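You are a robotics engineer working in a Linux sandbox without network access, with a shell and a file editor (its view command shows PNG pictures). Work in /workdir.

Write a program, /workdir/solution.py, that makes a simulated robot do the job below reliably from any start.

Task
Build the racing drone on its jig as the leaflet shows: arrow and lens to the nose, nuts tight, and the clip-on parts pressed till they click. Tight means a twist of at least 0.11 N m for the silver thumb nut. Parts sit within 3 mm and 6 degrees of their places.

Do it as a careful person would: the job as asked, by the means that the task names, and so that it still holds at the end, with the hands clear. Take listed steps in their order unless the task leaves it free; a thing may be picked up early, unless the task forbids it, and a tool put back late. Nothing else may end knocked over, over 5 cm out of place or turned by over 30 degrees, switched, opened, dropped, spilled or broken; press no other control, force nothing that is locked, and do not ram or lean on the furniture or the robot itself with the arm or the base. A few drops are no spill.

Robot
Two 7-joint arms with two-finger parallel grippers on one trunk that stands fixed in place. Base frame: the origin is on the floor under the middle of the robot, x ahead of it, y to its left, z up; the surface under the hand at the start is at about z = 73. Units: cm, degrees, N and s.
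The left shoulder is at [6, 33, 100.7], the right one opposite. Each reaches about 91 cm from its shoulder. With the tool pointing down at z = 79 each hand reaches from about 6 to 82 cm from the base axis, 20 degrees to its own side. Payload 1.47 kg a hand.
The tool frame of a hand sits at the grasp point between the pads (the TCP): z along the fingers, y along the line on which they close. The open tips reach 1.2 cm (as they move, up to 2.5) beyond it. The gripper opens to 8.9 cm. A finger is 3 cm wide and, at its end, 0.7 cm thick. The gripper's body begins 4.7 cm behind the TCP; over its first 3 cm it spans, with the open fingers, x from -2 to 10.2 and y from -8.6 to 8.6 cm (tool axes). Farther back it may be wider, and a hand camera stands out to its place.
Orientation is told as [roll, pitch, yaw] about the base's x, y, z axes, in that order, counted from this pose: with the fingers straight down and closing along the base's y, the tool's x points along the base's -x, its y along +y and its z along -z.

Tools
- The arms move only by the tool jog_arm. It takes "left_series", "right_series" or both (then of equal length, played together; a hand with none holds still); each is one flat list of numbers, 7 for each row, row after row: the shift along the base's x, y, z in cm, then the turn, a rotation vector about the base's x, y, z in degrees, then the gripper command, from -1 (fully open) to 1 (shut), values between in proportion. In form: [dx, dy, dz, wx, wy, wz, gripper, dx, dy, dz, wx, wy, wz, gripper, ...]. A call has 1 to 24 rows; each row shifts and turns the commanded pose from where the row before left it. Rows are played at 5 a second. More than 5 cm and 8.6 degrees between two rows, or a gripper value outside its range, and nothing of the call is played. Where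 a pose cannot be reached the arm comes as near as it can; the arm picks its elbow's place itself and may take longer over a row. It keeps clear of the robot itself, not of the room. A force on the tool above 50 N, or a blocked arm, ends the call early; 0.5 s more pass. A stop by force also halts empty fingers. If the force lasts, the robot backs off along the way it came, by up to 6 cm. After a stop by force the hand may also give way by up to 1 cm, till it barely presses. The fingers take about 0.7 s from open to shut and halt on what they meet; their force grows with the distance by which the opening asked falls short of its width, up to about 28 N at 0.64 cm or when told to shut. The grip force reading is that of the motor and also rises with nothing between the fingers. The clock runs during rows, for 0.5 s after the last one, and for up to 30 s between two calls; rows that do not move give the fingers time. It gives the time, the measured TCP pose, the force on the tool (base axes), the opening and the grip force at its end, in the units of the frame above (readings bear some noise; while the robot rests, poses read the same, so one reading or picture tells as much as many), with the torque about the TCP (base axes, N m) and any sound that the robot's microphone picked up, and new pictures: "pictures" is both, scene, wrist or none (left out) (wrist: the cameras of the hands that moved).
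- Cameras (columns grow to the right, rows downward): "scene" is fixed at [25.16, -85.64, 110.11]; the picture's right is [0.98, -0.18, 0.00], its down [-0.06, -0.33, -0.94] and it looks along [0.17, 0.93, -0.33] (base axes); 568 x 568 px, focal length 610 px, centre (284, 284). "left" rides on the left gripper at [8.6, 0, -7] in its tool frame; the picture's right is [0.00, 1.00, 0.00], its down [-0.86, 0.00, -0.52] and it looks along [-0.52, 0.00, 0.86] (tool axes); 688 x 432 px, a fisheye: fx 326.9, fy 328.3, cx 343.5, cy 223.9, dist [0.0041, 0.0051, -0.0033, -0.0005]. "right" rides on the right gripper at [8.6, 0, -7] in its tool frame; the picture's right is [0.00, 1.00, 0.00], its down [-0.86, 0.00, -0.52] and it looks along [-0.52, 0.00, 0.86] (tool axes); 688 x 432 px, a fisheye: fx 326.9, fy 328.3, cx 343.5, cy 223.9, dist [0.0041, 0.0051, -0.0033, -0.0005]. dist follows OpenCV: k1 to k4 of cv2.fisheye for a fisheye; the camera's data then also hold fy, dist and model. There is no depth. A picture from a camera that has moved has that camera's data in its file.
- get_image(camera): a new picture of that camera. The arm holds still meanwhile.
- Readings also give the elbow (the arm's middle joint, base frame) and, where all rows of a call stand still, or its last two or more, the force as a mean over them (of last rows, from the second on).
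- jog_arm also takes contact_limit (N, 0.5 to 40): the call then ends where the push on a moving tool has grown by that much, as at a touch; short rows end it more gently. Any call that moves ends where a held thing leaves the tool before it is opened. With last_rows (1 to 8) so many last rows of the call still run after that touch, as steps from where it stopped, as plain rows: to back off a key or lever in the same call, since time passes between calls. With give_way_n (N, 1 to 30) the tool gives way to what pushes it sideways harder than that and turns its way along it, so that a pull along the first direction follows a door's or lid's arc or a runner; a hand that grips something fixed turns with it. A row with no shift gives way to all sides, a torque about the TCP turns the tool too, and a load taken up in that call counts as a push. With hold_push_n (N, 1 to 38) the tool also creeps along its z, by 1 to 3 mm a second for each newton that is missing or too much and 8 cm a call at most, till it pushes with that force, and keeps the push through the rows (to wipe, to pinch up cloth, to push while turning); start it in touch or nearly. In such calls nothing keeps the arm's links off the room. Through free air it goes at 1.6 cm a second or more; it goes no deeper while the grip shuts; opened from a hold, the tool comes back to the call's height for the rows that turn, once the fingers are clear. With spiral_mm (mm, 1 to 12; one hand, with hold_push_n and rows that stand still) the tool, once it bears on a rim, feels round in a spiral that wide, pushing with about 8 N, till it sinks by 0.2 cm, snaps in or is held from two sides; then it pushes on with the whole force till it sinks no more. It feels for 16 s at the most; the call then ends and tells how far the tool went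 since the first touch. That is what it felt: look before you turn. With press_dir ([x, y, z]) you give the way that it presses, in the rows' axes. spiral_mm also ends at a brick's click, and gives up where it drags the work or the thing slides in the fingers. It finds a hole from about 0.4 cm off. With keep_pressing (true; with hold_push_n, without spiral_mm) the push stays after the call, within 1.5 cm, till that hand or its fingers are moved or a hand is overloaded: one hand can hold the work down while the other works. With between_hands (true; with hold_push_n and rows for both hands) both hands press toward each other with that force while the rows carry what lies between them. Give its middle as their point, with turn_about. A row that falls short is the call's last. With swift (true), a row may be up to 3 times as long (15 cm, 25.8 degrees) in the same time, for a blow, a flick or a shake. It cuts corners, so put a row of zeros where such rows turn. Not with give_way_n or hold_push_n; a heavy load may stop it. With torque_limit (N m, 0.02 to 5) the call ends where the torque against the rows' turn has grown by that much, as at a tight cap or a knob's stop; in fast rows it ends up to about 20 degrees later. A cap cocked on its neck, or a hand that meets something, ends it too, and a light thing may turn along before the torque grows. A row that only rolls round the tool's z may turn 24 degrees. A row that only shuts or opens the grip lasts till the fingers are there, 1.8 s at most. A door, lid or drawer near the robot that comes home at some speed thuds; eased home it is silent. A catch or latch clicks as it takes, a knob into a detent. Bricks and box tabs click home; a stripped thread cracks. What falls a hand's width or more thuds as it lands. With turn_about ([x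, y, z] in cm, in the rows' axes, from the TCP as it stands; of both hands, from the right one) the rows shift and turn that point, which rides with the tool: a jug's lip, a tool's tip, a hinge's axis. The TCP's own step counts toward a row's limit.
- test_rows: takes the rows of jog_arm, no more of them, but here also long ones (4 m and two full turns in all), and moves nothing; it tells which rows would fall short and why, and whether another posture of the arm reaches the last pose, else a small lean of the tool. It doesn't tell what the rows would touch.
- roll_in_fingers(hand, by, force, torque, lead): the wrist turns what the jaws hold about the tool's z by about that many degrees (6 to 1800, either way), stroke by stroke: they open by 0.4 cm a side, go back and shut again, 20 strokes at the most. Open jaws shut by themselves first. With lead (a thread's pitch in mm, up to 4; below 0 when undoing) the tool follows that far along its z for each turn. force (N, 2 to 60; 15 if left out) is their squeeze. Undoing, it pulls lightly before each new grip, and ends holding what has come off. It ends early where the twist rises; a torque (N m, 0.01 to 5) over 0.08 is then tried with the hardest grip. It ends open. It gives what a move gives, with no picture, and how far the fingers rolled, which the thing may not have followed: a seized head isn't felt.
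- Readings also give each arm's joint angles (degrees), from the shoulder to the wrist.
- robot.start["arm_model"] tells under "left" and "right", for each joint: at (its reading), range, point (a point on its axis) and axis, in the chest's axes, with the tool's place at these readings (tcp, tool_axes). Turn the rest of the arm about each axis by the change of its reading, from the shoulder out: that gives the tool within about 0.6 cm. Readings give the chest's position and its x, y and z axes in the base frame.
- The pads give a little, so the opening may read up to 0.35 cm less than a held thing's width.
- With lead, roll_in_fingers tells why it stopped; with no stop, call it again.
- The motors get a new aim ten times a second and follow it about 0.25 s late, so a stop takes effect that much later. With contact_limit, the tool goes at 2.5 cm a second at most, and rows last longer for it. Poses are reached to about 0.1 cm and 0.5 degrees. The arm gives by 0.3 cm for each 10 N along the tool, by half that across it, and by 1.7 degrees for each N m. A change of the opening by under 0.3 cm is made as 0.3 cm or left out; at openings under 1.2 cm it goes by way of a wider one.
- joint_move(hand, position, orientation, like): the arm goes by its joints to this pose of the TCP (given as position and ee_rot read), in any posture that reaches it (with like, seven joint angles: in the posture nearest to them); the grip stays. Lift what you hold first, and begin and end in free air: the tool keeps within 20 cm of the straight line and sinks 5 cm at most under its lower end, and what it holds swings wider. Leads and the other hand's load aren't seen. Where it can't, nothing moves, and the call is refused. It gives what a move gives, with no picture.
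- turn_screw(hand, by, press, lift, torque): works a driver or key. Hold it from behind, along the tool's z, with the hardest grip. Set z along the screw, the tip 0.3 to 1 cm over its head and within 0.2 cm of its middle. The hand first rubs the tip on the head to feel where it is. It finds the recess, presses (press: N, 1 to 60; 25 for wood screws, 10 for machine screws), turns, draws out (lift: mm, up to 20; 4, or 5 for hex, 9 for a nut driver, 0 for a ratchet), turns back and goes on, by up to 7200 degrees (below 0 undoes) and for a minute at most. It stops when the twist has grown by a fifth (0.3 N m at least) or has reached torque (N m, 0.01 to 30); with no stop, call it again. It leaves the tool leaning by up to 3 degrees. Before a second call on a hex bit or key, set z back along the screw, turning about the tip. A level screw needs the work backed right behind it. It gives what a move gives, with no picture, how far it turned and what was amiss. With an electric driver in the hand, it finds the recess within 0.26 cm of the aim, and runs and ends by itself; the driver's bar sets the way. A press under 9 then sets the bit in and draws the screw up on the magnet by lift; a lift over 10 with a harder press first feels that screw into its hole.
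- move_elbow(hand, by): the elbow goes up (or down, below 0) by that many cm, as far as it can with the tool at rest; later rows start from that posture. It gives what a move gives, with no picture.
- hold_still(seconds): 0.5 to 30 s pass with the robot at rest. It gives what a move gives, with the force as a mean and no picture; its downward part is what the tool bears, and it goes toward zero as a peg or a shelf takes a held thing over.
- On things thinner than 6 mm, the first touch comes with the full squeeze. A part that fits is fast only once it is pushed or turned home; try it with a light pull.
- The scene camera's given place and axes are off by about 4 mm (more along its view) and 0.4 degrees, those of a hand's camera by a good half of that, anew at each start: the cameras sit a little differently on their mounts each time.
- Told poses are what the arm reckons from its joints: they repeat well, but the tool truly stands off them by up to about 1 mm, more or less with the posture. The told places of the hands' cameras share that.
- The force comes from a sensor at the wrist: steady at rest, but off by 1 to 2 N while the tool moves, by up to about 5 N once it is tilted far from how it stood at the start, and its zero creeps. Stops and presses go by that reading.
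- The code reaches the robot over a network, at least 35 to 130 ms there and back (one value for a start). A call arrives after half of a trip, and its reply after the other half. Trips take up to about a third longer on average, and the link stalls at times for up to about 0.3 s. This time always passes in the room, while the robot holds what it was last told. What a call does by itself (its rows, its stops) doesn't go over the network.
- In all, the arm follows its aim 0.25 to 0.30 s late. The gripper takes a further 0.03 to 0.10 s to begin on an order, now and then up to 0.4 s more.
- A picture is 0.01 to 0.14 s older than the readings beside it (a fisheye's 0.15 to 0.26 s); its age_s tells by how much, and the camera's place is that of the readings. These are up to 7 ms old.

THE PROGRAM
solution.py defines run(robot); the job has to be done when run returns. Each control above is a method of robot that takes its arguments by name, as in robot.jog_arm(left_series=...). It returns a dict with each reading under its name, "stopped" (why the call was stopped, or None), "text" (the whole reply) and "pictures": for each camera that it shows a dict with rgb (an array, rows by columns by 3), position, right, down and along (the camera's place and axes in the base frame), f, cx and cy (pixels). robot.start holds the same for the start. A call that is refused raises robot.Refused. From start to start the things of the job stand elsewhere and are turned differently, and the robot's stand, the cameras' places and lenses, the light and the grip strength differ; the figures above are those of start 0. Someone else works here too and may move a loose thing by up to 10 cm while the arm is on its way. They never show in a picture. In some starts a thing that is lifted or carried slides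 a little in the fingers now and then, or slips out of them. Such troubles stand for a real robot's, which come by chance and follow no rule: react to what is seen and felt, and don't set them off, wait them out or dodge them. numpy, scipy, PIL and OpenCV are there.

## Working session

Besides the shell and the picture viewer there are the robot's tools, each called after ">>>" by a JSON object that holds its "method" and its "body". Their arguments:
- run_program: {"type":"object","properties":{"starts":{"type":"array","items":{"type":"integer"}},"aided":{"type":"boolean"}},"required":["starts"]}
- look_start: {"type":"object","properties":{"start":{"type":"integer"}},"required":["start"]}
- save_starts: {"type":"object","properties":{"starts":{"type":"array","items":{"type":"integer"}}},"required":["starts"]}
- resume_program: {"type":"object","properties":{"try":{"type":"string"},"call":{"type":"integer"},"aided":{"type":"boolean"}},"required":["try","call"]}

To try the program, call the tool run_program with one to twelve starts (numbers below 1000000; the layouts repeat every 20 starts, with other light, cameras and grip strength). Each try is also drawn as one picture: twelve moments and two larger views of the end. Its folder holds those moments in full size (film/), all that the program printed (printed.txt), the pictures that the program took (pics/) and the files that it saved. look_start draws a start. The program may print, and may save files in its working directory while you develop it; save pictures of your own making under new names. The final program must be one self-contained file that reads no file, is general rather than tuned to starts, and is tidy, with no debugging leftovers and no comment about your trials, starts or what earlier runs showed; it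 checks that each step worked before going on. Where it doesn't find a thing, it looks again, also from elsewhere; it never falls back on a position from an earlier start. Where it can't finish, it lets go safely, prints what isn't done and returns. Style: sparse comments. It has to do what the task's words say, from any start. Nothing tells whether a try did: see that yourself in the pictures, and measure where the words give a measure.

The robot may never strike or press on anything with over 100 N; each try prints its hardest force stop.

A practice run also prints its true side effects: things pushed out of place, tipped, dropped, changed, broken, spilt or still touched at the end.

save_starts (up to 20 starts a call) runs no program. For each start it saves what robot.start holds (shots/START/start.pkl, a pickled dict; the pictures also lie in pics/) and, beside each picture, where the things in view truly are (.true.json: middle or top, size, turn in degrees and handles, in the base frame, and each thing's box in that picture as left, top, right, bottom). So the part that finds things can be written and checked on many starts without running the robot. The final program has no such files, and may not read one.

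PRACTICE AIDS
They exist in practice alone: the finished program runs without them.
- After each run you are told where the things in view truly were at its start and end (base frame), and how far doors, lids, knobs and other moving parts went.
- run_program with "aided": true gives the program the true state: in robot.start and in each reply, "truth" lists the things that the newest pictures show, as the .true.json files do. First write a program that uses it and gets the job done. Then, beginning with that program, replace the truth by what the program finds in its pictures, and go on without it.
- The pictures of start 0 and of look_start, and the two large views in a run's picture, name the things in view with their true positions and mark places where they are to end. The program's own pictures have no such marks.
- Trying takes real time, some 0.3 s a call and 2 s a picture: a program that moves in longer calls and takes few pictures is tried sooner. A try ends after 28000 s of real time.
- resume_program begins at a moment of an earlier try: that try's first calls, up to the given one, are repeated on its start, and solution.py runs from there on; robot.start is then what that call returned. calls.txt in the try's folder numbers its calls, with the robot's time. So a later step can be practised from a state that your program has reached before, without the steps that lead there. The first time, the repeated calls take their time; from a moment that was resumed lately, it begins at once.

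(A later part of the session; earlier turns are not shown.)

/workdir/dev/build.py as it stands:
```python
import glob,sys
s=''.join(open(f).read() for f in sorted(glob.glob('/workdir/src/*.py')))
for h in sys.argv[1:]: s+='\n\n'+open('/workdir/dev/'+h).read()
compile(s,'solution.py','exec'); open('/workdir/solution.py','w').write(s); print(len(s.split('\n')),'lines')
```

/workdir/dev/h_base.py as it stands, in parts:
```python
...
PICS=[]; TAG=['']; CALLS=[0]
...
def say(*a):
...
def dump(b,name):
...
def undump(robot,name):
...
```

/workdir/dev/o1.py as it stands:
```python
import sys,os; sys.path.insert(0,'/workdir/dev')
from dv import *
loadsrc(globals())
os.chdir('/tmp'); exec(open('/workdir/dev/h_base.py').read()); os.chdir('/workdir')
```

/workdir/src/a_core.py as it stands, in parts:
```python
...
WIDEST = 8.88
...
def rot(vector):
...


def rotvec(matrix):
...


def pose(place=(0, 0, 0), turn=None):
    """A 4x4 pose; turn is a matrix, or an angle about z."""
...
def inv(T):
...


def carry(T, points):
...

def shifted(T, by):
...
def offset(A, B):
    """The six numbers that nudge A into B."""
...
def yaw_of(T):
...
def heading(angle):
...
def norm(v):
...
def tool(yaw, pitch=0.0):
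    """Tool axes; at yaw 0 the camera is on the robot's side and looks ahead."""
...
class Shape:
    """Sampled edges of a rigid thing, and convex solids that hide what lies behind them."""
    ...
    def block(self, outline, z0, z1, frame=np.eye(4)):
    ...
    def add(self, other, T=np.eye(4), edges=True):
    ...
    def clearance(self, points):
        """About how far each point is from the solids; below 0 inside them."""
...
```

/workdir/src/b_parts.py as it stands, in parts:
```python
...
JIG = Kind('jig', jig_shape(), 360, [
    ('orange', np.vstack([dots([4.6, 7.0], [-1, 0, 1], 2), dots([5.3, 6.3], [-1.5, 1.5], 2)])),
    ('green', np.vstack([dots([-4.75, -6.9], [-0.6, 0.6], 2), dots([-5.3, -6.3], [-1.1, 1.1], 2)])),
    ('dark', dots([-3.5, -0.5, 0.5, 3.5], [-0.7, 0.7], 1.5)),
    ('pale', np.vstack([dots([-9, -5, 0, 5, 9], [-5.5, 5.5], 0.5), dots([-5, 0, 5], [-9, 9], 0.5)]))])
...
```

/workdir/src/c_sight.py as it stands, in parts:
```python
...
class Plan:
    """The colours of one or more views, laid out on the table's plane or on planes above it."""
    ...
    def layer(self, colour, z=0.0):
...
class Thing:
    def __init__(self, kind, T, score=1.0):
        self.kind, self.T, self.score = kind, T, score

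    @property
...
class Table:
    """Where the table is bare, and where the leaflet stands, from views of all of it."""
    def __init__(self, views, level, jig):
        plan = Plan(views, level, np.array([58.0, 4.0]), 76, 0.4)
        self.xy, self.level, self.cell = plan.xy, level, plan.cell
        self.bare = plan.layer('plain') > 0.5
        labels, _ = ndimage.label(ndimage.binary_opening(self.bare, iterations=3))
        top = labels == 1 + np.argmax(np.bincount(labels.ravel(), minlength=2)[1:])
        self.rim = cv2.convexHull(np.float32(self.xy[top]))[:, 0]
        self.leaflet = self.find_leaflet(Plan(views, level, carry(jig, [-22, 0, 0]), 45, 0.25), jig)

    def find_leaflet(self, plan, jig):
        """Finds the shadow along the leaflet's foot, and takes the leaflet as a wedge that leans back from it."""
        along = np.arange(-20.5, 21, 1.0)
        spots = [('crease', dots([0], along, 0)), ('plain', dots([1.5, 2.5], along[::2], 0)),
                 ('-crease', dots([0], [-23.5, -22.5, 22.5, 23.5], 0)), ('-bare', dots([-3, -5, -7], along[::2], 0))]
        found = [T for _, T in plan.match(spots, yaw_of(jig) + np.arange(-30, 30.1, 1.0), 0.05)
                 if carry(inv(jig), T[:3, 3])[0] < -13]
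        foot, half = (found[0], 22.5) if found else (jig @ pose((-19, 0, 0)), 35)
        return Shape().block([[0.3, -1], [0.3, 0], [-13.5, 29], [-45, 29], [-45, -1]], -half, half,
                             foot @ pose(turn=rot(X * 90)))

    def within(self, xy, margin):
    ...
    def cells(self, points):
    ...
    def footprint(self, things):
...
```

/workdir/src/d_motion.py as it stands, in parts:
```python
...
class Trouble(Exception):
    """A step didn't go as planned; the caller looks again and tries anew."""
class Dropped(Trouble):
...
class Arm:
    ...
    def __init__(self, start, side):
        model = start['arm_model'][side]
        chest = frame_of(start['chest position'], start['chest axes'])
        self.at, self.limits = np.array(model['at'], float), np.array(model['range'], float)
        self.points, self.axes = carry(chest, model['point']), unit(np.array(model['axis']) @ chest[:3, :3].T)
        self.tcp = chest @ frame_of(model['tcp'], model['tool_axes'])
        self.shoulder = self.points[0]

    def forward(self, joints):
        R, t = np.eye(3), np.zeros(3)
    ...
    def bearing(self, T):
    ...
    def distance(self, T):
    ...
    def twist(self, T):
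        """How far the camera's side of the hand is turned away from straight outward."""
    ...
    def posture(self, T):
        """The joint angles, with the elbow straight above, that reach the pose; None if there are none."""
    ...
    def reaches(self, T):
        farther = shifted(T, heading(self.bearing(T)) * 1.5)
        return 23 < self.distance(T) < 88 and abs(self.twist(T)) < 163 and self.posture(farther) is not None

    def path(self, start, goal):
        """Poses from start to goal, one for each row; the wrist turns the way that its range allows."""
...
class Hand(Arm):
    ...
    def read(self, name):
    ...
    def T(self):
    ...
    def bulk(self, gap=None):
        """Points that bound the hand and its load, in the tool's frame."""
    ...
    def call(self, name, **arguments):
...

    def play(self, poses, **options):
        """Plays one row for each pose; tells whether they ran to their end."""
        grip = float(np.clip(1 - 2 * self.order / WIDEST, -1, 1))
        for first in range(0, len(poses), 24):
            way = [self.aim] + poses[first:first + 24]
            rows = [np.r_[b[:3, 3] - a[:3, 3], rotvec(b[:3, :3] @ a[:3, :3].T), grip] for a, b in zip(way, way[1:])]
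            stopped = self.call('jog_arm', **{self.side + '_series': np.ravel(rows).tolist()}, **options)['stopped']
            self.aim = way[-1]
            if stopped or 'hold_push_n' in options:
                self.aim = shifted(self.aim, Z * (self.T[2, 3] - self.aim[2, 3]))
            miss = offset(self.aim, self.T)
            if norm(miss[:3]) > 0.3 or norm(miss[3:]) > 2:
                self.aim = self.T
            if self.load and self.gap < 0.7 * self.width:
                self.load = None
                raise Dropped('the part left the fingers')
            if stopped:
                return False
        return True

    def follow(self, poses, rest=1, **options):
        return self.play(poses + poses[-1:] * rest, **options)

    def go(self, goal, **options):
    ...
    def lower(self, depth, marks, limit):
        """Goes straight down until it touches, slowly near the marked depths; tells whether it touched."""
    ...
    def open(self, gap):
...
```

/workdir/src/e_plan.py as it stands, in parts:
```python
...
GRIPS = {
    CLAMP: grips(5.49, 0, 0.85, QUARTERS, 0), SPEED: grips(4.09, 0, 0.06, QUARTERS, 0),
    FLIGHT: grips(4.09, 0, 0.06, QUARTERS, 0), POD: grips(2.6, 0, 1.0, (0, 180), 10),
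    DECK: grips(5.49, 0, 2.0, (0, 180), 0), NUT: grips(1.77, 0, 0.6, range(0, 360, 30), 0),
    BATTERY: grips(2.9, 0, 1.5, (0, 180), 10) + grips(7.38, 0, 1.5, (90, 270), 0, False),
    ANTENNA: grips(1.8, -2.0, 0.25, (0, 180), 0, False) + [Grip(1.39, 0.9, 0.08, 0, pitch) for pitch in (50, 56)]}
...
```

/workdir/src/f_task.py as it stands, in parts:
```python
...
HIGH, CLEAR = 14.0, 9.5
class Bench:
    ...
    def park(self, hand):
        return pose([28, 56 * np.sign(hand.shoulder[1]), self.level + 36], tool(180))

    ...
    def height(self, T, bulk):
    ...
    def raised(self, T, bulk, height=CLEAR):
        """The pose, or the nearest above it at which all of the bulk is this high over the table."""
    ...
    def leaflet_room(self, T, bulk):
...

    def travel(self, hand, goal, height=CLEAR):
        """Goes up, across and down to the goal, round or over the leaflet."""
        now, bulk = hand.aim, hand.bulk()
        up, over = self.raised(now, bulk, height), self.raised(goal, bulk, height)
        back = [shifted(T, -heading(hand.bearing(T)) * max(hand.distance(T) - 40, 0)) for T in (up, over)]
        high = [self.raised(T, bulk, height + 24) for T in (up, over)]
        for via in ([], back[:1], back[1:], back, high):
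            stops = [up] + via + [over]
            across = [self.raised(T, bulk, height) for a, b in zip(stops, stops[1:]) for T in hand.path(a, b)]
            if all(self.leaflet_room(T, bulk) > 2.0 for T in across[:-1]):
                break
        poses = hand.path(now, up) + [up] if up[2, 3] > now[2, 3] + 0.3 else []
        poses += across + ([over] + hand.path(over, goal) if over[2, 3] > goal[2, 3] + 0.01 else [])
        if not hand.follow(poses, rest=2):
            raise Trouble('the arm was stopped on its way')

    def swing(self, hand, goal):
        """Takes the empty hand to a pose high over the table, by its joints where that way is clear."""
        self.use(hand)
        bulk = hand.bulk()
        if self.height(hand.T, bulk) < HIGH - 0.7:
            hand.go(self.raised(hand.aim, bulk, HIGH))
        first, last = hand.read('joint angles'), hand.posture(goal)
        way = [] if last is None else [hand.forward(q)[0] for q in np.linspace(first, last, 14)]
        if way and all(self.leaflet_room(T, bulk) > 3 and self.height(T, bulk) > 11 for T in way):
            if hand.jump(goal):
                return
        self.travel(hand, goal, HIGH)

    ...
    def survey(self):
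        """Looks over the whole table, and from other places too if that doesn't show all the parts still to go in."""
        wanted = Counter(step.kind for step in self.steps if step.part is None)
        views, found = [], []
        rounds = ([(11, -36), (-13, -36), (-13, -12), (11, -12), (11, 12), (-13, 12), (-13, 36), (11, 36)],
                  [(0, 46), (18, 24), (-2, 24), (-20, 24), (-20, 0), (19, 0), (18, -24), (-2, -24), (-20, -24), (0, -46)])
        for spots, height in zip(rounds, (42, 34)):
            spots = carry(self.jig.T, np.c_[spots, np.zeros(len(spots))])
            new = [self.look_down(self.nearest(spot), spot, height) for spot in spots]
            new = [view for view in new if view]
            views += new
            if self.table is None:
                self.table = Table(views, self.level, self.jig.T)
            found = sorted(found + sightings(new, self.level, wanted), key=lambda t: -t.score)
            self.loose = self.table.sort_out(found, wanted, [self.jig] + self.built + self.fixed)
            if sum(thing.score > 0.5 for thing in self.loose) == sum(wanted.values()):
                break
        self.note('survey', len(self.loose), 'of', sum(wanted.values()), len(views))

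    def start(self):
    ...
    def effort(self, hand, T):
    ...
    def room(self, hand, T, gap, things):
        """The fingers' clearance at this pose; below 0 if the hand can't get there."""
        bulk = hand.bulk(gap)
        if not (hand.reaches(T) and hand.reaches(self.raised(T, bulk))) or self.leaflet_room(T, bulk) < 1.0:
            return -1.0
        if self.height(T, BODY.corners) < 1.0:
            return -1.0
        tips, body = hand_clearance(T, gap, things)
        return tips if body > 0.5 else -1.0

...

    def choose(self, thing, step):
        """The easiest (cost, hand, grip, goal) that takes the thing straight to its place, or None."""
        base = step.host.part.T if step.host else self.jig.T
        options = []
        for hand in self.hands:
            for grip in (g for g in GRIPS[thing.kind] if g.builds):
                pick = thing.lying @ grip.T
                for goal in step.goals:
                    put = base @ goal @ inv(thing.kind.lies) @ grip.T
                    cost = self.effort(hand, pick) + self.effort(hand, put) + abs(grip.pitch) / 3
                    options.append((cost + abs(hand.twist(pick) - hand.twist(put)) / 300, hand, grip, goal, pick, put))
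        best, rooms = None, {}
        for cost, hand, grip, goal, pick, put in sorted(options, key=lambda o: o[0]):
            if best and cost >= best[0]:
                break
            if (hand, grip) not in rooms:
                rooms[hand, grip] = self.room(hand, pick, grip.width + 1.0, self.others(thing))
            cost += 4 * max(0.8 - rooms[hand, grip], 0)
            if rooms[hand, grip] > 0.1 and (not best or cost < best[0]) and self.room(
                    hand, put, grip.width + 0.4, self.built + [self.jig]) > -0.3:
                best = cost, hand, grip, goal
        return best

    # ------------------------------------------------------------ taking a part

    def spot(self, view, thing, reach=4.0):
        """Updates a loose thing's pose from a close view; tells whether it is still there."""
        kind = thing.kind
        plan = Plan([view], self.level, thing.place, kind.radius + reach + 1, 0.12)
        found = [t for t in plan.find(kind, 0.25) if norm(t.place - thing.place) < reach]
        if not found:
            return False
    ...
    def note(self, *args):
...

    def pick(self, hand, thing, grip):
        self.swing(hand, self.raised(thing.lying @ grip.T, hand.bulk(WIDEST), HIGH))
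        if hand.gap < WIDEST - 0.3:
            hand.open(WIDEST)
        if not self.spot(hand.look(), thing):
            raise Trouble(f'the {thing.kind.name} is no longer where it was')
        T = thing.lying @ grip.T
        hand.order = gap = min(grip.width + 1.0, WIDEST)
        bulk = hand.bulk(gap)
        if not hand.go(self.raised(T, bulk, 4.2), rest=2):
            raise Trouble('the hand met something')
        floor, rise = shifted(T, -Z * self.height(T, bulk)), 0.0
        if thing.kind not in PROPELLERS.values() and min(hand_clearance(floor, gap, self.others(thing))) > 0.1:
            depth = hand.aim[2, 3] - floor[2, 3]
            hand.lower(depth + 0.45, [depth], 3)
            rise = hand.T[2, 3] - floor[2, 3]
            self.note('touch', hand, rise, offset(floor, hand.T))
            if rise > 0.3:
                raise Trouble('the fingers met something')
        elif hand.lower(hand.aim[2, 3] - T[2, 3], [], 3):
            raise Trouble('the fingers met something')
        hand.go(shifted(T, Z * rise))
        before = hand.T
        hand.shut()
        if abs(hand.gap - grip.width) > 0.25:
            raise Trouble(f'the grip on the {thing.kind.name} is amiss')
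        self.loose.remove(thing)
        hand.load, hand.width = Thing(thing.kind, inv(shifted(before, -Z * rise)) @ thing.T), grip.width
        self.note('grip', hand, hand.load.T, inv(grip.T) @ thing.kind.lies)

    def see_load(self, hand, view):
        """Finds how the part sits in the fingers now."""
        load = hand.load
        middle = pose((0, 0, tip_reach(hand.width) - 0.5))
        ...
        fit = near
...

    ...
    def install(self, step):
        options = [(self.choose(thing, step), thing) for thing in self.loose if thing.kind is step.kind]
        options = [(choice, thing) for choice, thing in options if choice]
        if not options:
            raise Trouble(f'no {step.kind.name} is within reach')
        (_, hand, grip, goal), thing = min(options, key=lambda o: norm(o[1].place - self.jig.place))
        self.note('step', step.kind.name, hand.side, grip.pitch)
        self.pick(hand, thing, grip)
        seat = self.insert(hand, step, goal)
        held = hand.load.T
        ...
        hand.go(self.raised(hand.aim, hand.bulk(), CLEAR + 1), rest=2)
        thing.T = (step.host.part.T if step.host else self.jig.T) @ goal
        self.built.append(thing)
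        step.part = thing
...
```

```bash
cd /workdir; grep '^#' runs/012_start0/log.txt | grep -v STATE| cut -c1-200; tail -8 runs/012_start0/log.txt | cut -c1-250; ls runs/012_start0
```

```text
# step blue arm left 0
# spot blue arm score 0.95 sup 0.86 [44.09  0.98 72.99] -178.3
# touch -0.05 [ 0.02 -0.02  0.05 -0.   -0.1  -0.19]
# grip gap 1.44 [ 0.01  0.03  0.04 -0.    0.1  -0.19]
# load sup 0.74/174 [-0.08 -0.01 -0.01 -0.   -0.1  -0.6 ] sup 0.76/176 [-0.07 -0.01 -0.03  0.01 -0.02 -0.59]
# jig sup 0.76/596 [ 0.02  0.02  0.01 -0.05 -0.01  0.  ]
# aligned [-0.01  0.04  5.62  0.05 -0.03 -0.03]
# lowered [-0.01  0.03  0.03  0.05 -0.13 -0.03] [0.5 0.  0.2]
# check sup 0.66/327 [-0.03  0.01  0.01 -0.07  0.25  0.04]
# step red arm left 0
# spot red arm score 1.02 sup 0.88 [33.24 35.11 72.99] -76.8
# touch -0.02 [ 0.04  0.02  0.02  0.2  -0.   -0.07]
# grip gap 1.44 [ 0.04 -0.01  0.03  0.1   0.   -0.07]
# load sup 0.85/175 [-0.08 -0.   -0.01  0.02  0.11  0.38] sup 0.83/174 [-0.06  0.   -0.04  0.03  0.38  0.36]
# jig sup 0.74/515 [ 0.    0.03  0.02  0.04 -0.03 -0.01]
# aligned [-0.02 -0.02  5.58  0.03 -0.18  0.02]
# lowered [-0.01  0.04  0.01  0.03 -0.18  0.02] [-0.3  0.2  0.7]
# check sup 0.61/327 [-0.05  0.04 -0.02  0.03  0.32  0.23]
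# step blue arm left 0
# spot blue arm score 0.91 sup 0.81 [ 41.54 -20.74  72.99] 178.4
# touch -0.04 [-0.   -0.04  0.04  0.1  -0.1  -0.03]
# grip gap 1.44 [-0.01  0.04  0.04  0.1   0.1  -0.03]
# load sup 0.80/173 [-0.1  -0.02 -0.02 -0.03  0.04 -0.46] sup 0.80/173 [-0.07 -0.02 -0.05 -0.06  0.28 -0.47]
# jig sup 0.81/512 [-0.   -0.04  0.01  0.12  0.02 -0.  ]
# aligned [ 0.03  0.02  5.6   0.03 -0.03  0.  ]
# lowered [ 0.    0.    0.01  0.03 -0.03  0.  ] [0.1 0.3 0.8]
# check sup 0.64/327 [-0.01 -0.    0.01  0.17  0.38 -0.07]
# step red arm left 0
# spot red arm score 1.02 sup 0.84 [73.6  43.51 72.99] -65.3
# touch -0.08 [0.15 0.05 0.08 0.1  0.   0.22]
# grip gap 1.47 [ 0.15 -0.05  0.03  0.1  -0.    0.22]
# load sup 0.86/178 [-0.04  0.03 -0.02  0.02 -0.03  0.62] sup 0.87/179 [-0.01  0.03 -0.06  0.05  0.25  0.61]
# jig sup 0.69/454 [ 0.02 -0.04  0.    0.1   0.    0.07]
# aligned [ 0.01 -0.06  5.68  0.41  0.    0.29]
# lowered [-0.04 -0.05  0.07  0.31  0.1   0.19] [0.6 0.  0.4]
# check sup 0.66/327 [-0.05 -0.05  0.02 -0.    0.18  0.2 ]
# step clamp plate left 0
# spot clamp plate score 0.98 sup 0.94 [57.85 29.06 72.99] 72.6
# grip gap 5.49 [-0.06 -0.03 -0.05  0.1  -0.1   0.08]
# load sup 0.92/294 [-0.07 -0.06  0.01  0.08  0.24  0.36] sup 0.92/293 [-0.08 -0.06  0.02  0.07  0.26  0.35]
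# jig sup 0.81/413 [-0.02  0.01  0.03  0.08 -0.01  0.05]
# aligned [-0.    0.04  5.14  0.05 -0.26 -0.06]
# lowered [-0.03 -0.04  0.1   0.05 -0.26 -0.06] [-0.2  0.1  0.4]
# check sup 0.71/356 [-0.02  0.04  0.1  -0.49 -0.09  0.03]
# step speed board left 0
# spot speed board score 1.02 sup 0.78 [66.16 39.78 73.  ] 78.4
# touch -0.07 [-0.07  0.02  0.07 -0.1   0.   -0.08]
# grip gap 4.08 [-0.   -0.07  0.04  0.1  -0.1  -0.08]
# load sup 0.81/188 [-0.01  0.    0.02  0.05  0.17  0.09] sup 0.81/185 [-0.04  0.    0.06  0.01  0.13  0.06]
# jig sup 0.74/522 [ 0.01  0.05  0.06 -0.03 -0.03  0.08]
# aligned [ 0.06  0.02  2.58 -0.1   0.22 -0.18]
# lowered [ 0.06 -0.    0.09 -0.1   0.22 -0.18] [0.4 0.2 0. ]
# check sup 0.41/268 [ 0.1   0.11  0.03 -0.39 -0.02  0.53]
# step flight board left 0
# spot flight board score 1.01 sup 0.77 [47.45 30.27 73.  ] -122.8
# touch -0.04 [ 0.03 -0.04  0.04 -0.1  -0.1   0.01]
# grip gap 4.11 [ 0.01  0.02  0.05 -0.2   0.1   0.01]
# load sup 0.81/242 [-0.05 -0.02  0.02 -0.05  0.37 -0.01] sup 0.82/242 [-0.1  -0.02  0.07 -0.09  0.38  0.06]
# jig sup 0.86/434 [-0.   -0.01  0.02  0.05 -0.01  0.  ]
# aligned [ 0.02 -0.02  1.75 -0.09  0.28 -0.12]
# lowered [-0.03  0.    0.12 -0.09  0.28 -0.02] [0.1 0.4 0.5]
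# check sup 0.84/324 [ 0.02 -0.04  0.06 -0.02  0.26 -0.08]
# step antenna right 50
# REFUSED joint_move it found no way there; nothing moved
# spot antenna score 1.02 sup 0.93 [32.   20.58 73.  ] -174.2
# touch 0.12 [ 0.12 -0.03 -0.05  0.25  0.2  -0.04]
# grip gap 1.47 [ 0.02  0.04  0.03  0.22 -0.2   0.14]
# REFUSED jog_arm row 1 steps farther than a row can; nothing moved
171 right jog_arm {'right_series': 14, 'contact_limit': 3} -> [29.25 20.33 75.75] [  -0.2   50.2 -174.1] F[2.  1.1 1.1] M[-0.15  0.22 -0.01] gap 2.31 stopped in row 13 (right hand): TOUCH
# touch 0.12 [ 0.12 -0.03 -0.05  0.25  0.2  -0.04]
172 right jog_arm {'right_series': 2} -> [29.24 20.31 75.94] [  -0.2   50.2 -174.1] F[1.9 1.  0.4] M[-0.16  0.23 -0.02] gap 2.31 
173 right jog_arm {'right_series': 2} -> [29.24 20.32 75.94] [  -0.3   50.2 -174.1] F[1.7 1.1 0.7] M[-0.15  0.23 -0.01] gap 1.47 
# grip gap 1.47 [ 0.02  0.04  0.03  0.22 -0.2   0.14]
174 right jog_arm {'right_series': 24} -> [29.2  20.29 81.97] [  -0.3   50.2 -174.1] F[1.8 0.9 0.1] M[-0.13  0.21 -0.01] gap 1.47 
    right hand out of reach, approached as far as the arm can: row 3 (row 3: the arm would meet the other arm; short by 3.1 cm and 0.0 degrees)
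# REFUSED jog_arm row 1 steps farther than a row can; nothing moved
calls.txt
film
film.png
log.txt
pics
pics.pkl
printed.txt
s1.pkl
s2.pkl
s3.pkl
s4.pkl
s5.pkl
s6.pkl
s7.pkl
solution.py
```

```bash
cd /workdir; grep STATE runs/012_start0/log.txt | tail -2; sed -n '/STATE s7/,$p' runs/012_start0/log.txt | cut -c1-200 | head -12; cat > dev/h_t.py <<'E'
def run(robot):
    for rows in ([0,0,10,0,0,0,1, 20,-5,0,0,-50,0,1],[20,-5,5,0,0,0,1, 0,0,0,0,-50,0,1, 0,0,0,0,0,170,1,0,0,0,0,0,170,1],[20,-5,5,0,0,0,1, 60,0,0,0,0,0,1]):
        t=time.time(); r=robot.test_rows(right_series=rows)
        print({k:v for k,v in r.items() if not k.startswith(('left_','right_','chest'))},time.time()-t)
E
python dev/build.py h_base.py h_t.py
```

```text
# STATE s6.pkl call 149
# STATE s7.pkl call 164
# STATE s7.pkl call 164
# step antenna right 50
165 left jog_arm {'left_series': 2} -> [48.45 13.05 88.27] [  0.1  -0.4 179.8] F[ 0.4 -0.1  0. ] M[0.01 0.06 0.01] gap 8.88 
166 left joint_move {} -> [ 27.95  56.05 109.01] [  -0.2    0.1 -179.8] F[ 0.3  0.1 -0.3] M[-0.01  0.06  0.  ] gap 8.88 
# REFUSED joint_move it found no way there; nothing moved
167 right jog_arm {'right_series': 24} -> [29.05 17.54 89.5 ] [  -0.3   48.  -173. ] F[1.7 0.8 0.4] M[-0.12  0.21  0.  ] gap 8.88 
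    right hand out of reach, approached as far as the arm can: row 23 (row 23: the arm would meet the other arm; short by 3.0 cm and 2.0 degrees)
168 right jog_arm {'right_series': 1} -> [29.09 17.5  89.52] [  -0.3   48.1 -173. ] F[1.7 0.6 0.5] M[-0.11  0.23  0.03] gap 8.88 
    right hand out of reach, approached as far as the arm can: row 1 (row 1: the arm would meet the other arm; short by 3.0 cm and 2.0 degrees)
169 pic 21
# spot antenna score 1.02 sup 0.93 [32.   20.58 73.  ] -174.2
170 right jog_arm {'right_series': 5} -> [29.23 20.3  79.86] [  -0.2   50.2 -174.1] F[1.8 1.  0.3] M[-0.14  0.21 -0.01] gap 2.31 
1486 lines
```

>>> {"method": "resume_program", "body": {"try": "012_start0", "call": 173}}

```text
start 0: the program ran to its end; ended at 303 s after 3 calls; force stops 0; side effects: quad antenna is still touched; picture: runs/013_start0/film.png
truly, at the start (base frame, cm): red motor arm middle [34.0, 32.0, 74.5], turned -77.0 degrees; blue motor arm middle [38.4, -20.7, 74.5], turned 179.0 degrees; red motor arm middle [75.0, 40.7, 74.5], turned -65.0 degrees; blue motor arm middle [40.9, 0.9, 74.5], turned -178.0 degrees; gold clamp plate middle [57.9, 29.1, 74.3], turned -107.0 degrees; green speed board middle [66.2, 39.9, 73.4], turned 169.0 degrees; purple flight board middle [47.5, 30.3, 73.4], turned -33.0 degrees; drone top deck middle [44.7, -13.0, 74.7], turned -179.0 degrees; orange camera pod middle [32.7, 14.6, 74.3], turned 37.0 degrees; green antenna mount middle [32.0, 20.6, 73.9], turned -174.0 degrees; silver thumb nut middle [33.7, 9.7, 73.6], turned -15.0 degrees; silver thumb nut middle [51.8, -0.3, 73.6], turned 22.0 degrees; silver thumb nut middle [52.5, -12.0, 73.6], turned 124.0 degrees; silver thumb nut middle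 [64.9, -5.7, 73.6], turned 76.0 degrees; yellow clip-in battery middle [63.0, 14.2, 74.6], turned -165.0 degrees; red quick-release propeller middle [44.3, 45.9, 73.8], turned -14.0 degrees
truly, at the end (base frame, cm): red motor arm middle [53.5, 8.1, 76.2], turned -45.0 degrees; blue motor arm middle [53.5, 18.1, 76.2], turned 45.0 degrees; red motor arm middle [43.6, 18.0, 76.2], turned 135.0 degrees; blue motor arm middle [44.4, -1.4, 74.5], turned 157.0 degrees; gold clamp plate middle [48.6, 13.0, 75.4], turned -90.0 degrees; green speed board middle [48.6, 13.0, 76.0], turned 90.0 degrees; purple flight board middle [48.5, 13.0, 76.8], turned -90.0 degrees; drone top deck middle [44.7, -13.0, 74.7], turned -179.0 degrees; orange camera pod middle [32.7, 14.6, 74.3], turned 37.0 degrees; green antenna mount middle [32.0, 20.6, 73.9], turned -173.0 degrees; silver thumb nut middle [33.7, 9.7, 73.6], turned -15.0 degrees; silver thumb nut middle [51.8, -0.3, 73.6], turned 22.0 degrees; silver thumb nut middle [52.5, -12.0, 73.6], turned 124.0 degrees; silver thumb nut middle [64.9, -5.7, 73.6], turned 76.0 degrees; yellow clip-in battery middle [63.0, 14.2, 74.6], turned -165.0 degrees; red quick-release propeller middle [44.3, 45.9, 73.8], turned -14.0 degrees
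{'stopped': None, 'text': 'right hand would fall short: row 1 (row 1: the arm would meet the other arm; short by 3.9 cm and 0.0 degrees; another posture of the arm reaches the last pose)', 'right hand would fall short': 'row 1 (row 1: the arm would meet the other arm; short by 3.9 cm and 0.0 degrees; another posture of the arm reaches the last pose)', 'pictures': {}} 0.14702272415161133
{'stopped': None, 'text': 'right hand would fall short: row 3, 4 (row 3: joint 5, 7 at its end (1 is at the shoulder); short by 0.2 cm and 129.0 degrees; another posture of the arm reaches the last pose)', 'right hand would fall short': 'row 3, 4 (row 3: joint 5, 7 at its end (1 is at the shoulder); short by 0.2 cm and 129.0 degrees; another posture of the arm reaches the last pose)', 'pictures': {}} 0.507594108581543
{'stopped': None, 'text': 'right hand would fall short: row 2 (row 2: the arm is stretched; short by 31.8 cm and 0.0 degrees; no clear posture reaches the last pose from here)', 'right hand would fall short': 'row 2 (row 2: the arm is stretched; short by 31.8 cm and 0.0 degrees; no clear posture reaches the last pose from here)', 'pictures': {}} 0.37466907501220703
```

```bash
cd /workdir; python - <<'E'
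p='src/d_motion.py'; s=open(p).read()
s=s.replace('''        self.shoulder = self.points[0]
''','''        self.shoulder = self.points[0]
        self.bases = np.array([carry(chest, start['arm_model'][s]['point'][0])[:2] for s in ('left', 'right')])
''')
s=s.replace('''        farther = shifted(T, heading(self.bearing(T)) * 1.5)
        return 23 < self.distance(T) < 88 and abs(self.twist(T)) < 163 and self.posture(farther) is not None
''','''        wrist = carry(T, [[0, 0, 0], [0, 0, -27]])[:, None, :2]
        return (np.linalg.norm(wrist - self.bases, axis=-1).min() > 23 and abs(self.twist(T)) < 163
                and self.distance(T) < 88 and self.posture(shifted(T, heading(self.bearing(T)) * 1.5)) is not None)
''')
a=s.index('    def play(self'); b=s.index('    def follow(self')
s=s[:a]+'''    def series(self, poses):
        way = [self.aim] + poses
        grip = np.clip(1 - 2 * self.order / WIDEST, -1, 1)
        rows = [np.r_[b[:3, 3] - a[:3, 3], rotvec(b[:3, :3] @ a[:3, :3].T), grip] for a, b in zip(way, way[1:])]
        return {self.side + '_series': np.ravel(rows).tolist()}

    def can_follow(self, poses):
        try:
            return 'fall short' not in self.robot.test_rows(**self.series(poses[::-1][::len(poses) // 24 + 1][::-1]))['text']
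        except self.robot.Refused:
            return True

    def play(self, poses, **options):
        """Plays one row for each pose; tells whether they ran to their end."""
        for first in range(0, len(poses), 24):
            part = poses[first:first + 24]
            stopped = self.call('jog_arm', **self.series(part), **options)['stopped']
            self.aim = part[-1]
            if stopped or 'hold_push_n' in options:
                self.aim = shifted(self.aim, Z * (self.T[2, 3] - self.aim[2, 3]))
            miss = offset(self.aim, self.T)
            short = norm(miss[:3]) > 0.5 or norm(miss[3:]) > 3
            if short:
                self.aim = self.T
            if self.load and self.gap < 0.7 * self.width:
                self.load = None
                raise Dropped('the part left the fingers')
            if stopped or short:
                return False
        return True

'''+s[b:]
open(p,'w').write(s)

p='src/c_sight.py'; s=open(p).read()
s=s.replace('''        plan = Plan(views, level, np.array([58.0, 4.0]), 76, 0.4)
        self.xy, self.level, self.cell = plan.xy, level, plan.cell
        self.bare = plan.layer('plain') > 0.5
''','''        self.level = level
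        self.update(views)
''')
s=s.replace('''    def find_leaflet(self''','''    def update(self, views):
        plan = Plan(views, self.level, np.array([58.0, 4.0]), 76, 0.4)
        self.xy, self.cell, self.bare = plan.xy, plan.cell, plan.layer('plain') > 0.5

    def vacate(self, thing):
        self.bare |= ndimage.binary_dilation(self.footprint([thing]), iterations=4)

    def space(self, things):
        """How far each cell is from the table's rim and from all that lies on it."""
        free = self.bare & self.within(self.xy, 1.0) & ~self.footprint(things)
        return ndimage.distance_transform_edt(free) * self.cell

    def find_leaflet(self''')
open(p,'w').write(s)

p='src/f_task.py'; s=open(p).read()
s=s.replace("pose([28, 56 * np.sign(hand.shoulder[1]), self.level + 36], tool(180))","pose([22, 60 * np.sign(hand.shoulder[1]), self.level + 36], tool(180))")
a=s.index('    def travel(self'); b=s.index('    def swing(self')
s=s[:a]+'''    def route(self, hand, start, goal, bulk, height=CLEAR):
        """Up, across and down to the goal, round or over the leaflet."""
        up, over = self.raised(start, bulk, height), self.raised(goal, bulk, height)
        back = [shifted(T, -heading(hand.bearing(T)) * max(hand.distance(T) - 40, 0)) for T in (up, over)]
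        high = [self.raised(T, bulk, height + 24) for T in (up, over)]
        for via in ([], back[:1], back[1:], back, high):
            stops = [up] + via + [over]
            across = [self.raised(T, bulk, height) for a, b in zip(stops, stops[1:]) for T in hand.path(a, b)]
            if all(self.leaflet_room(T, bulk) > 2.0 for T in across[:-1]):
                break
        poses = hand.path(start, up) + [up] if up[2, 3] > start[2, 3] + 0.3 else []
        return poses + across + ([over] + hand.path(over, goal) if over[2, 3] > goal[2, 3] + 0.01 else [])

    def travel(self, hand, goal, height=CLEAR):
        if not hand.follow(self.route(hand, hand.aim, goal, hand.bulk(), height), rest=2):
            raise Trouble('the arm was stopped on its way')

'''+s[b:]
s=s.replace('''                self.table = Table(views, self.level, self.jig.T)
''','''                self.table = Table(views, self.level, self.jig.T)
            self.table.update(views)
''')
open(p,'w').write(s)
E
cat > dev/feas.py <<'E'
exec(open('/workdir/dev/o1.py').read())
for s in range(20):
    S=pickle.load(open(f'shots/{s}/start.pkl','rb'))
    if s<6: print(S['chest position'],np.round(S['chest axes'][0],3),S['arm_model']['left']['point'][0])
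class R: start=S
for jx,jy in ((43.5,-2),(43.5,13),(63.5,-2),(63.5,13),(63.5,5),(53.5,5)):
    b=Bench(R); b.jig=Thing(JIG,pose((jx,jy,73),180)); out=[]
    b.table=Table.__new__(Table); b.table.leaflet=Shape().block([[0.3, -1], [0.3, 0], [-13.5, 29], [-45, 29], [-45, -1]], -33, 33, b.jig.T@pose((-20,0,0)) @ pose(turn=rot(X * 90)))
    for step in b.steps:
        base=step.host.part.T if step.host else b.jig.T; n=[]
        for hand in b.hands:
            ok=[(abs(g.pitch)) for g in GRIPS[step.kind] if g.builds for goal in (step.goals if len(step.goals)<9 else step.goals[:1]) if b.room(hand,base@goal@inv(step.kind.lies)@g.T,g.width+.4,b.built+[b.jig])>-.3]
            n.append('%d%s'%(len(ok),'*' if ok and min(ok)>0 else ''))
        out.append(step.kind.name.split()[-1][:4]+' '+'/'.join(n)); step.part=Thing(step.kind,base@step.goals[0]); b.built.append(step.part)
    print(jx,jy,' '.join(out))
E
time python dev/feas.py
```

```text
[-0.01, 0.0, 100.71] [1. 0. 0.] [6.0, 33.0, 0.0]
[0.0, 0.0, 100.7] [1. 0. 0.] [6.0, 33.0, 0.0]
[-0.02, 0.0, 100.71] [1. 0. 0.] [6.0, 33.0, 0.0]
[-0.0, 0.0, 100.69] [1. 0. 0.] [6.0, 33.0, 0.0]
[0.01, -0.02, 100.71] [1. 0. 0.] [6.0, 33.0, 0.0]
[-0.02, -0.0, 100.7] [1. 0. 0.] [6.0, 33.0, 0.0]
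43.5 -2 arm 3/3 arm 0/3 arm 3/0 arm 3/3 plat 16/16 boar 8/8 boar 4/4 ante 6*/6* pod 6/6 deck 4/4 nut 11/11 nut 10/11 nut 11/11 nut 11/10 batt 12/12 prop 33/33 prop 33/33 prop 30/33 prop 33/33
43.5 13 arm 3/3 arm 0/3 arm 3/0 arm 3/3 plat 16/16 boar 8/8 boar 4/4 ante 6*/4* pod 6/6 deck 4/4 nut 11/11 nut 11/11 nut 11/11 nut 11/11 batt 12/12 prop 33/33 prop 30/33 prop 33/11* prop 33/30
63.5 -2 arm 3/3 arm 0/3 arm 2/0 arm 3/3 plat 16/16 boar 8/8 boar 4/4 ante 4*/4* pod 6/6 deck 4/4 nut 11/11 nut 0/11 nut 11/11 nut 11/11 batt 8/12 prop 32/33 prop 0/24 prop 11*/0 prop 30/33
63.5 13 arm 3/2 arm 2/0 arm 3/0 arm 3/0 plat 16/0 boar 8/0 boar 4/0 ante 4*/4* pod 6/4 deck 4/0 nut 11/11 nut 11/0 nut 10/0 nut 11/0 batt 12/4* prop 30/33 prop 9*/0 prop 28/0 prop 33/5*
63.5 5 arm 3/3 arm 1*/1* arm 3/0 arm 3/3 plat 16/16 boar 8/8 boar 4/4 ante 4*/4* pod 6/6 deck 4/4 nut 11/11 nut 11/11 nut 11/0 nut 11/11 batt 12/8 prop 33/30 prop 2*/7* prop 24/0 prop 33/28
53.5 5 arm 3/3 arm 0/3 arm 3/0 arm 3/3 plat 16/16 boar 8/8 boar 4/4 ante 5*/4* pod 6/6 deck 4/4 nut 11/11 nut 11/11 nut 11/11 nut 11/11 batt 12/12 prop 33/33 prop 30/30 prop 33/9* prop 33/33
real	0m17.693s
user	0m17.608s
sys	0m0.104s
```

```bash
cd /workdir; python - <<'E'
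p='src/f_task.py'; s=open(p).read()
a=s.index('    def choose(self'); b=s.index('    # ------------------------------------------------------------ taking a part')
s=s[:a]+'''    def pick_cost(self, hand, thing, grip):
        """How awkward it is to take the thing with this grip; None if that can't be done."""
        room = self.room(hand, thing.lying @ grip.T, grip.width + 1.0, self.others(thing))
        if room < 0.1 or (hand, grip) in thing.barred:
            return None
        return 4 * max(0.8 - room, 0)

    def choose(self, thing, step):
        """The easiest (cost, hand, grip, goal) that takes the thing straight to its place, or None."""
        base = step.host.part.T if step.host else self.jig.T
        options = []
        for hand in self.hands:
            for grip in (g for g in GRIPS[thing.kind] if g.builds):
                pick = thing.lying @ grip.T
                for goal in step.goals:
                    put = base @ goal @ inv(thing.kind.lies) @ grip.T
                    cost = self.effort(hand, pick) + self.effort(hand, put) + abs(grip.pitch) / 3
                    options.append((cost + abs(hand.twist(pick) - hand.twist(put)) / 300, hand, grip, goal, put))
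        best, extra = None, {}
        for cost, hand, grip, goal, put in sorted(options, key=lambda o: o[0]):
            if best and cost >= best[0]:
                break
            if (hand, grip) not in extra:
                extra[hand, grip] = self.pick_cost(hand, thing, grip)
            if extra[hand, grip] is None or (best and cost + extra[hand, grip] >= best[0]):
                continue
            if self.room(hand, put, grip.width + 0.4, self.built + [self.jig]) > -0.3:
                best = cost + extra[hand, grip], hand, grip, goal
        return best

    def clearing(self, hand, load, width, step, but=None):
        """A pose on the bare table at which the hand can set its load down, and from which it can go in."""
        kind, others = load.kind, self.others(but)
        space = self.table.space(others)
        places = np.dstack([self.table.xy, np.full(space.shape, self.level)])[::8, ::8][space[::8, ::8] > 2.5]
        middle = np.r_[kind.lies[:3, :3] @ kind.shape.cloud.mean(0) + kind.lies[:3, 3]] * [1, 1, 0]
        costs = [abs(hand.distance(pose(p)) - 46) + 0.6 * norm(p - self.jig.place) for p in places]
        tried, spare = [], None
        for place in places[np.argsort(costs)]:
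            if len(tried) > 25 or any(norm(place - p) < 5 for p in tried):
                continue
            things = [Thing(kind, pose(place, float(yaw)) @ pose(-middle) @ kind.lies) for yaw in range(0, 360, 45)]
            things = [t for t in things if space[tuple(self.table.cells(t.cloud).T)].min() > 1.5
                      and self.table.leaflet.clearance(t.cloud).min() > 3]
            tried += [place] if things else []
            options = []
            for thing in things:
                T = thing.T @ inv(load.T)
                if self.room(hand, T, width + 1.0, others) > 0.5:
                    spare = spare or thing
                    choice = self.choose(thing, step)
                    options += [(choice[0] + self.effort(hand, T), thing)] if choice else []
            if options:
                return min(options, key=lambda o: o[0])[1]
        return spare

'''+s[b:]
s=s.replace('''    def pick(self, hand, thing, grip):
        self.swing(hand, self.raised(thing.lying @ grip.T, hand.bulk(WIDEST), HIGH))
''','''    def pick(self, hand, thing, grip, target):
        """Takes the thing, once it is sure that the arm can bring it to the target pose."""
        self.swing(hand, self.raised(thing.lying @ grip.T, hand.bulk(WIDEST), HIGH))
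''')
s=s.replace('''        bulk = hand.bulk(gap)
        if not hand.go(self.raised(T, bulk, 4.2), rest=2):
''','''        bulk = hand.bulk(gap)
        loaded = np.vstack([bulk, carry(inv(T), thing.cloud)])
        if not hand.can_follow(hand.path(hand.aim, T) + self.route(hand, T, target @ inv(thing.T) @ T, loaded)):
            thing.barred.add((hand, grip))
            raise Trouble(f"the arm can't make the way with the {thing.kind.name}")
        if not hand.go(self.raised(T, bulk, 4.2), rest=2):
''')
s=s.replace('''        self.loose.remove(thing)
''','''        self.loose.remove(thing)
        self.table.vacate(thing)
''')
s=s.replace('''    def see_load(self''','''    def put_down(self, hand, thing):
        """Sets the load down on the table, where it is to lie as this thing."""
        T = thing.T @ inv(hand.load.T)
        T = shifted(T, Z * max(0.0, -self.height(T, hand.bulk())))
        self.travel(hand, shifted(T, Z * 4))
        hand.lower(4.5, [4], 4)
        if hand.T[2, 3] > T[2, 3] + 0.5:
            self.table.bare &= ~self.table.footprint([thing])
            raise Trouble('something is in the way on the table')
        hand.open(hand.width + 1.0)
        self.loose.append(thing)
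        hand.go(self.raised(hand.aim, hand.bulk(), HIGH))

    def fetch(self, thing, step):
        """Moves a thing that can't go straight in to a better place; tells whether there was a way to."""
        holds = [(self.effort(hand, thing.lying @ grip.T) + abs(grip.pitch) / 5, hand, grip)
                 for hand in self.hands for grip in GRIPS[thing.kind]]
        holds = [(cost, self.pick_cost(hand, thing, grip), hand, grip) for cost, hand, grip in holds]
        holds = sorted((h for h in holds if h[1] is not None), key=lambda h: h[0] + h[1])
        for _, _, hand, grip in holds[:3]:
            moved = self.clearing(hand, Thing(thing.kind, inv(grip.T) @ thing.kind.lies), grip.width, step, thing)
            if moved:
                self.note('fetch', thing.kind.name, hand.side, grip.pitch, thing.place, moved.place, yaw_of(moved.lying))
                self.pick(hand, thing, grip, moved.T)
                self.put_down(hand, moved)
                return True
        return False

    def see_load(self''')
s=s.replace('''        options = [(self.choose(thing, step), thing) for thing in self.loose if thing.kind is step.kind]
        options = [(choice, thing) for choice, thing in options if choice]
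        if not options:
            raise Trouble(f'no {step.kind.name} is within reach')
        (_, hand, grip, goal), thing = min(options, key=lambda o: norm(o[1].place - self.jig.place))
        self.note('step', step.kind.name, hand.side, grip.pitch)
        self.pick(hand, thing, grip)
''','''        things = sorted((t for t in self.loose if t.kind is step.kind), key=lambda t: norm(t.place - self.jig.place))
        for thing in things:
            choice = self.choose(thing, step)
            if choice:
                break
        else:
            if not any(self.fetch(thing, step) for thing in things):
                raise Trouble(f'no {step.kind.name} is within reach')
            return
        _, hand, grip, goal = choice
        self.note('step', step.kind.name, hand.side, grip.pitch)
        target = (step.host.part.T if step.host else self.jig.T) @ goal
        self.pick(hand, thing, grip, target)
''')
s=s.replace("        thing.T = (step.host.part.T if step.host else self.jig.T) @ goal\n","        thing.T = target\n")
open(p,'w').write(s)
p='src/c_sight.py'; s=open(p).read()
s=s.replace('''        self.kind, self.T, self.score = kind, T, score
''','''        self.kind, self.T, self.score, self.barred = kind, T, score, set()

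    @property
    def cloud(self):
        return carry(self.T, self.kind.shape.cloud)
''')
open(p,'w').write(s)
E
cat > dev/h_e2.py <<'E'
RESUME=None; UPTO=19
def run(robot):
    t0=time.time()
    try:
        if RESUME: b=undump(robot,RESUME)
        else:
            b=Bench(robot); b.start(); dump(b,'s0.pkl')
        for i,step in enumerate(b.steps[:UPTO]):
            if step.part: continue
            for k in range(4):
                try: b.install(step)
                except Trouble as e:
                    say('TROUBLE',e)
                    if isinstance(e,Dropped) or b.active.load: raise
                    b.active.open(b.active.gap+.6); b.survey()
                if step.part: break
            else: raise Trouble('gave up')
            dump(b,'s%d.pkl'%(i+1))
    except Exception: print(traceback.format_exc()[-400:])
    finally: pickle.dump(PICS,open('pics.pkl','wb')); print('real',time.time()-t0)
E
python dev/build.py h_base.py h_e2.py
```

```text
1605 lines
```

>>> {"method": "run_program", "body": {"starts": [0]}}

```text
start 0: the program ran to its end; ended at 318 s after 185 calls; force stops 0; side effects: none; picture: runs/014_start0/film.png
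truly, at the start (base frame, cm): red motor arm middle [34.0, 32.0, 74.5], turned -77.0 degrees; blue motor arm middle [38.4, -20.7, 74.5], turned 179.0 degrees; red motor arm middle [75.0, 40.7, 74.5], turned -65.0 degrees; blue motor arm middle [40.9, 0.9, 74.5], turned -178.0 degrees; gold clamp plate middle [57.9, 29.1, 74.3], turned -107.0 degrees; green speed board middle [66.2, 39.9, 73.4], turned 169.0 degrees; purple flight board middle [47.5, 30.3, 73.4], turned -33.0 degrees; drone top deck middle [44.7, -13.0, 74.7], turned -179.0 degrees; orange camera pod middle [32.7, 14.6, 74.3], turned 37.0 degrees; green antenna mount middle [32.0, 20.6, 73.9], turned -174.0 degrees; silver thumb nut middle [33.7, 9.7, 73.6], turned -15.0 degrees; silver thumb nut middle [51.8, -0.3, 73.6], turned 22.0 degrees; silver thumb nut middle [52.5, -12.0, 73.6], turned 124.0 degrees; silver thumb nut middle [64.9, -5.7, 73.6], turned 76.0 degrees; yellow clip-in battery middle [63.0, 14.2, 74.6], turned -165.0 degrees; red quick-release propeller middle [44.3, 45.9, 73.8], turned -14.0 degrees
truly, at the end (base frame, cm): red motor arm middle [53.5, 8.1, 76.2], turned -45.0 degrees; blue motor arm middle [43.5, 8.0, 76.2], turned -135.0 degrees; red motor arm middle [75.0, 40.7, 74.5], turned -65.0 degrees; blue motor arm middle [40.9, 0.9, 74.5], turned -178.0 degrees; gold clamp plate middle [57.9, 29.1, 74.3], turned -107.0 degrees; green speed board middle [66.2, 39.9, 73.4], turned 169.0 degrees; purple flight board middle [47.5, 30.3, 73.4], turned -33.0 degrees; drone top deck middle [44.7, -13.0, 74.7], turned -179.0 degrees; orange camera pod middle [32.7, 14.6, 74.3], turned 37.0 degrees; green antenna mount middle [32.0, 20.6, 73.9], turned -174.0 degrees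; silver thumb nut middle [33.7, 9.7, 73.6], turned -15.0 degrees; silver thumb nut middle [51.8, -0.3, 73.6], turned 22.0 degrees; silver thumb nut middle [52.5, -12.0, 73.6], turned 124.0 degrees; silver thumb nut middle [64.9, -5.7, 73.6], turned 76.0 degrees; yellow clip-in battery middle [63.0, 14.2, 74.6], turned -165.0 degrees; red quick-release propeller middle [44.3, 45.9, 73.8], turned -14.0 degrees
Traceback (most recent call last):
  File "solution.py", line 1601, in run
    else: raise Trouble('gave up')
          ^^^^^^^^^^^^^^^^^^^^^^^^
<run_path>.Trouble: gave up

real 153.9952974319458
```

```bash
cd /workdir; grep '^#' runs/014_start0/log.txt | grep -v -e STATE -e '# jig' -e aligned -e '# load' -e touch| cut -c1-200 | head -40
```

```text
# survey 19 of 19 8
# cal right 12 [0.11 0.01 0.31 0.06 0.16 0.12] [48.44 12.98 72.99] 0.5
# cal left 10 [-0.01 -0.1  -0.03  0.13  0.1   0.23] [48.41 13.   72.97] 0.46
# step blue arm right 0
# spot blue arm score 0.96 sup 0.86 [ 41.54 -20.74  72.99] 178.6
# grip gap 1.44 [ 0.01  0.    0.02 -0.2  -0.1  -0.16]
# lowered [0.01 0.   0.03 0.03 0.21 0.12] [ 0.1 -0.1  1. ]
# check sup 0.58/327 [-0.04  0.02 -0.03  0.35  0.3  -0.08]
# step red arm left 0
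# spot red arm score 1.02 sup 0.85 [33.23 35.12 72.99] -76.9
# grip gap 1.44 [ 0.03  0.02  0.05 -0.    0.3  -0.14]
# lowered [ 0.03  0.09  0.03 -0.01 -0.05 -0.22] [0.  0.5 0.9]
# check sup 0.65/327 [-0.01  0.07 -0.02  0.05  0.37 -0.16]
# fetch blue arm left 0 [43.92  1.61 73.  ] [37.  -5.4 73. ] 135.0
# spot blue arm score 0.82 sup 0.80 [44.06  0.99 73.  ] -178.1
# TROUBLE the fingers met something
# survey 17 of 17 8
# fetch blue arm left 0 [44.11  1.62 73.  ] [37.  -5.4 73. ] 135.0
# spot blue arm score 0.87 sup 0.85 [44.06  1.01 73.  ] -178.2
# TROUBLE the fingers met something
# survey 17 of 17 8
# fetch blue arm left 0 [44.07  1.54 73.  ] [37.  -5.4 73. ] 135.0
# spot blue arm score 0.83 sup 0.82 [44.06  0.94 73.  ] -178.1
# TROUBLE the fingers met something
# survey 17 of 17 8
# fetch blue arm left 0 [44.09  1.47 73.  ] [37.  -5.4 73. ] 135.0
# spot blue arm score 0.80 sup 0.74 [44.07  1.02 73.  ] -178.0
# TROUBLE the fingers met something
# survey 17 of 17 8
```

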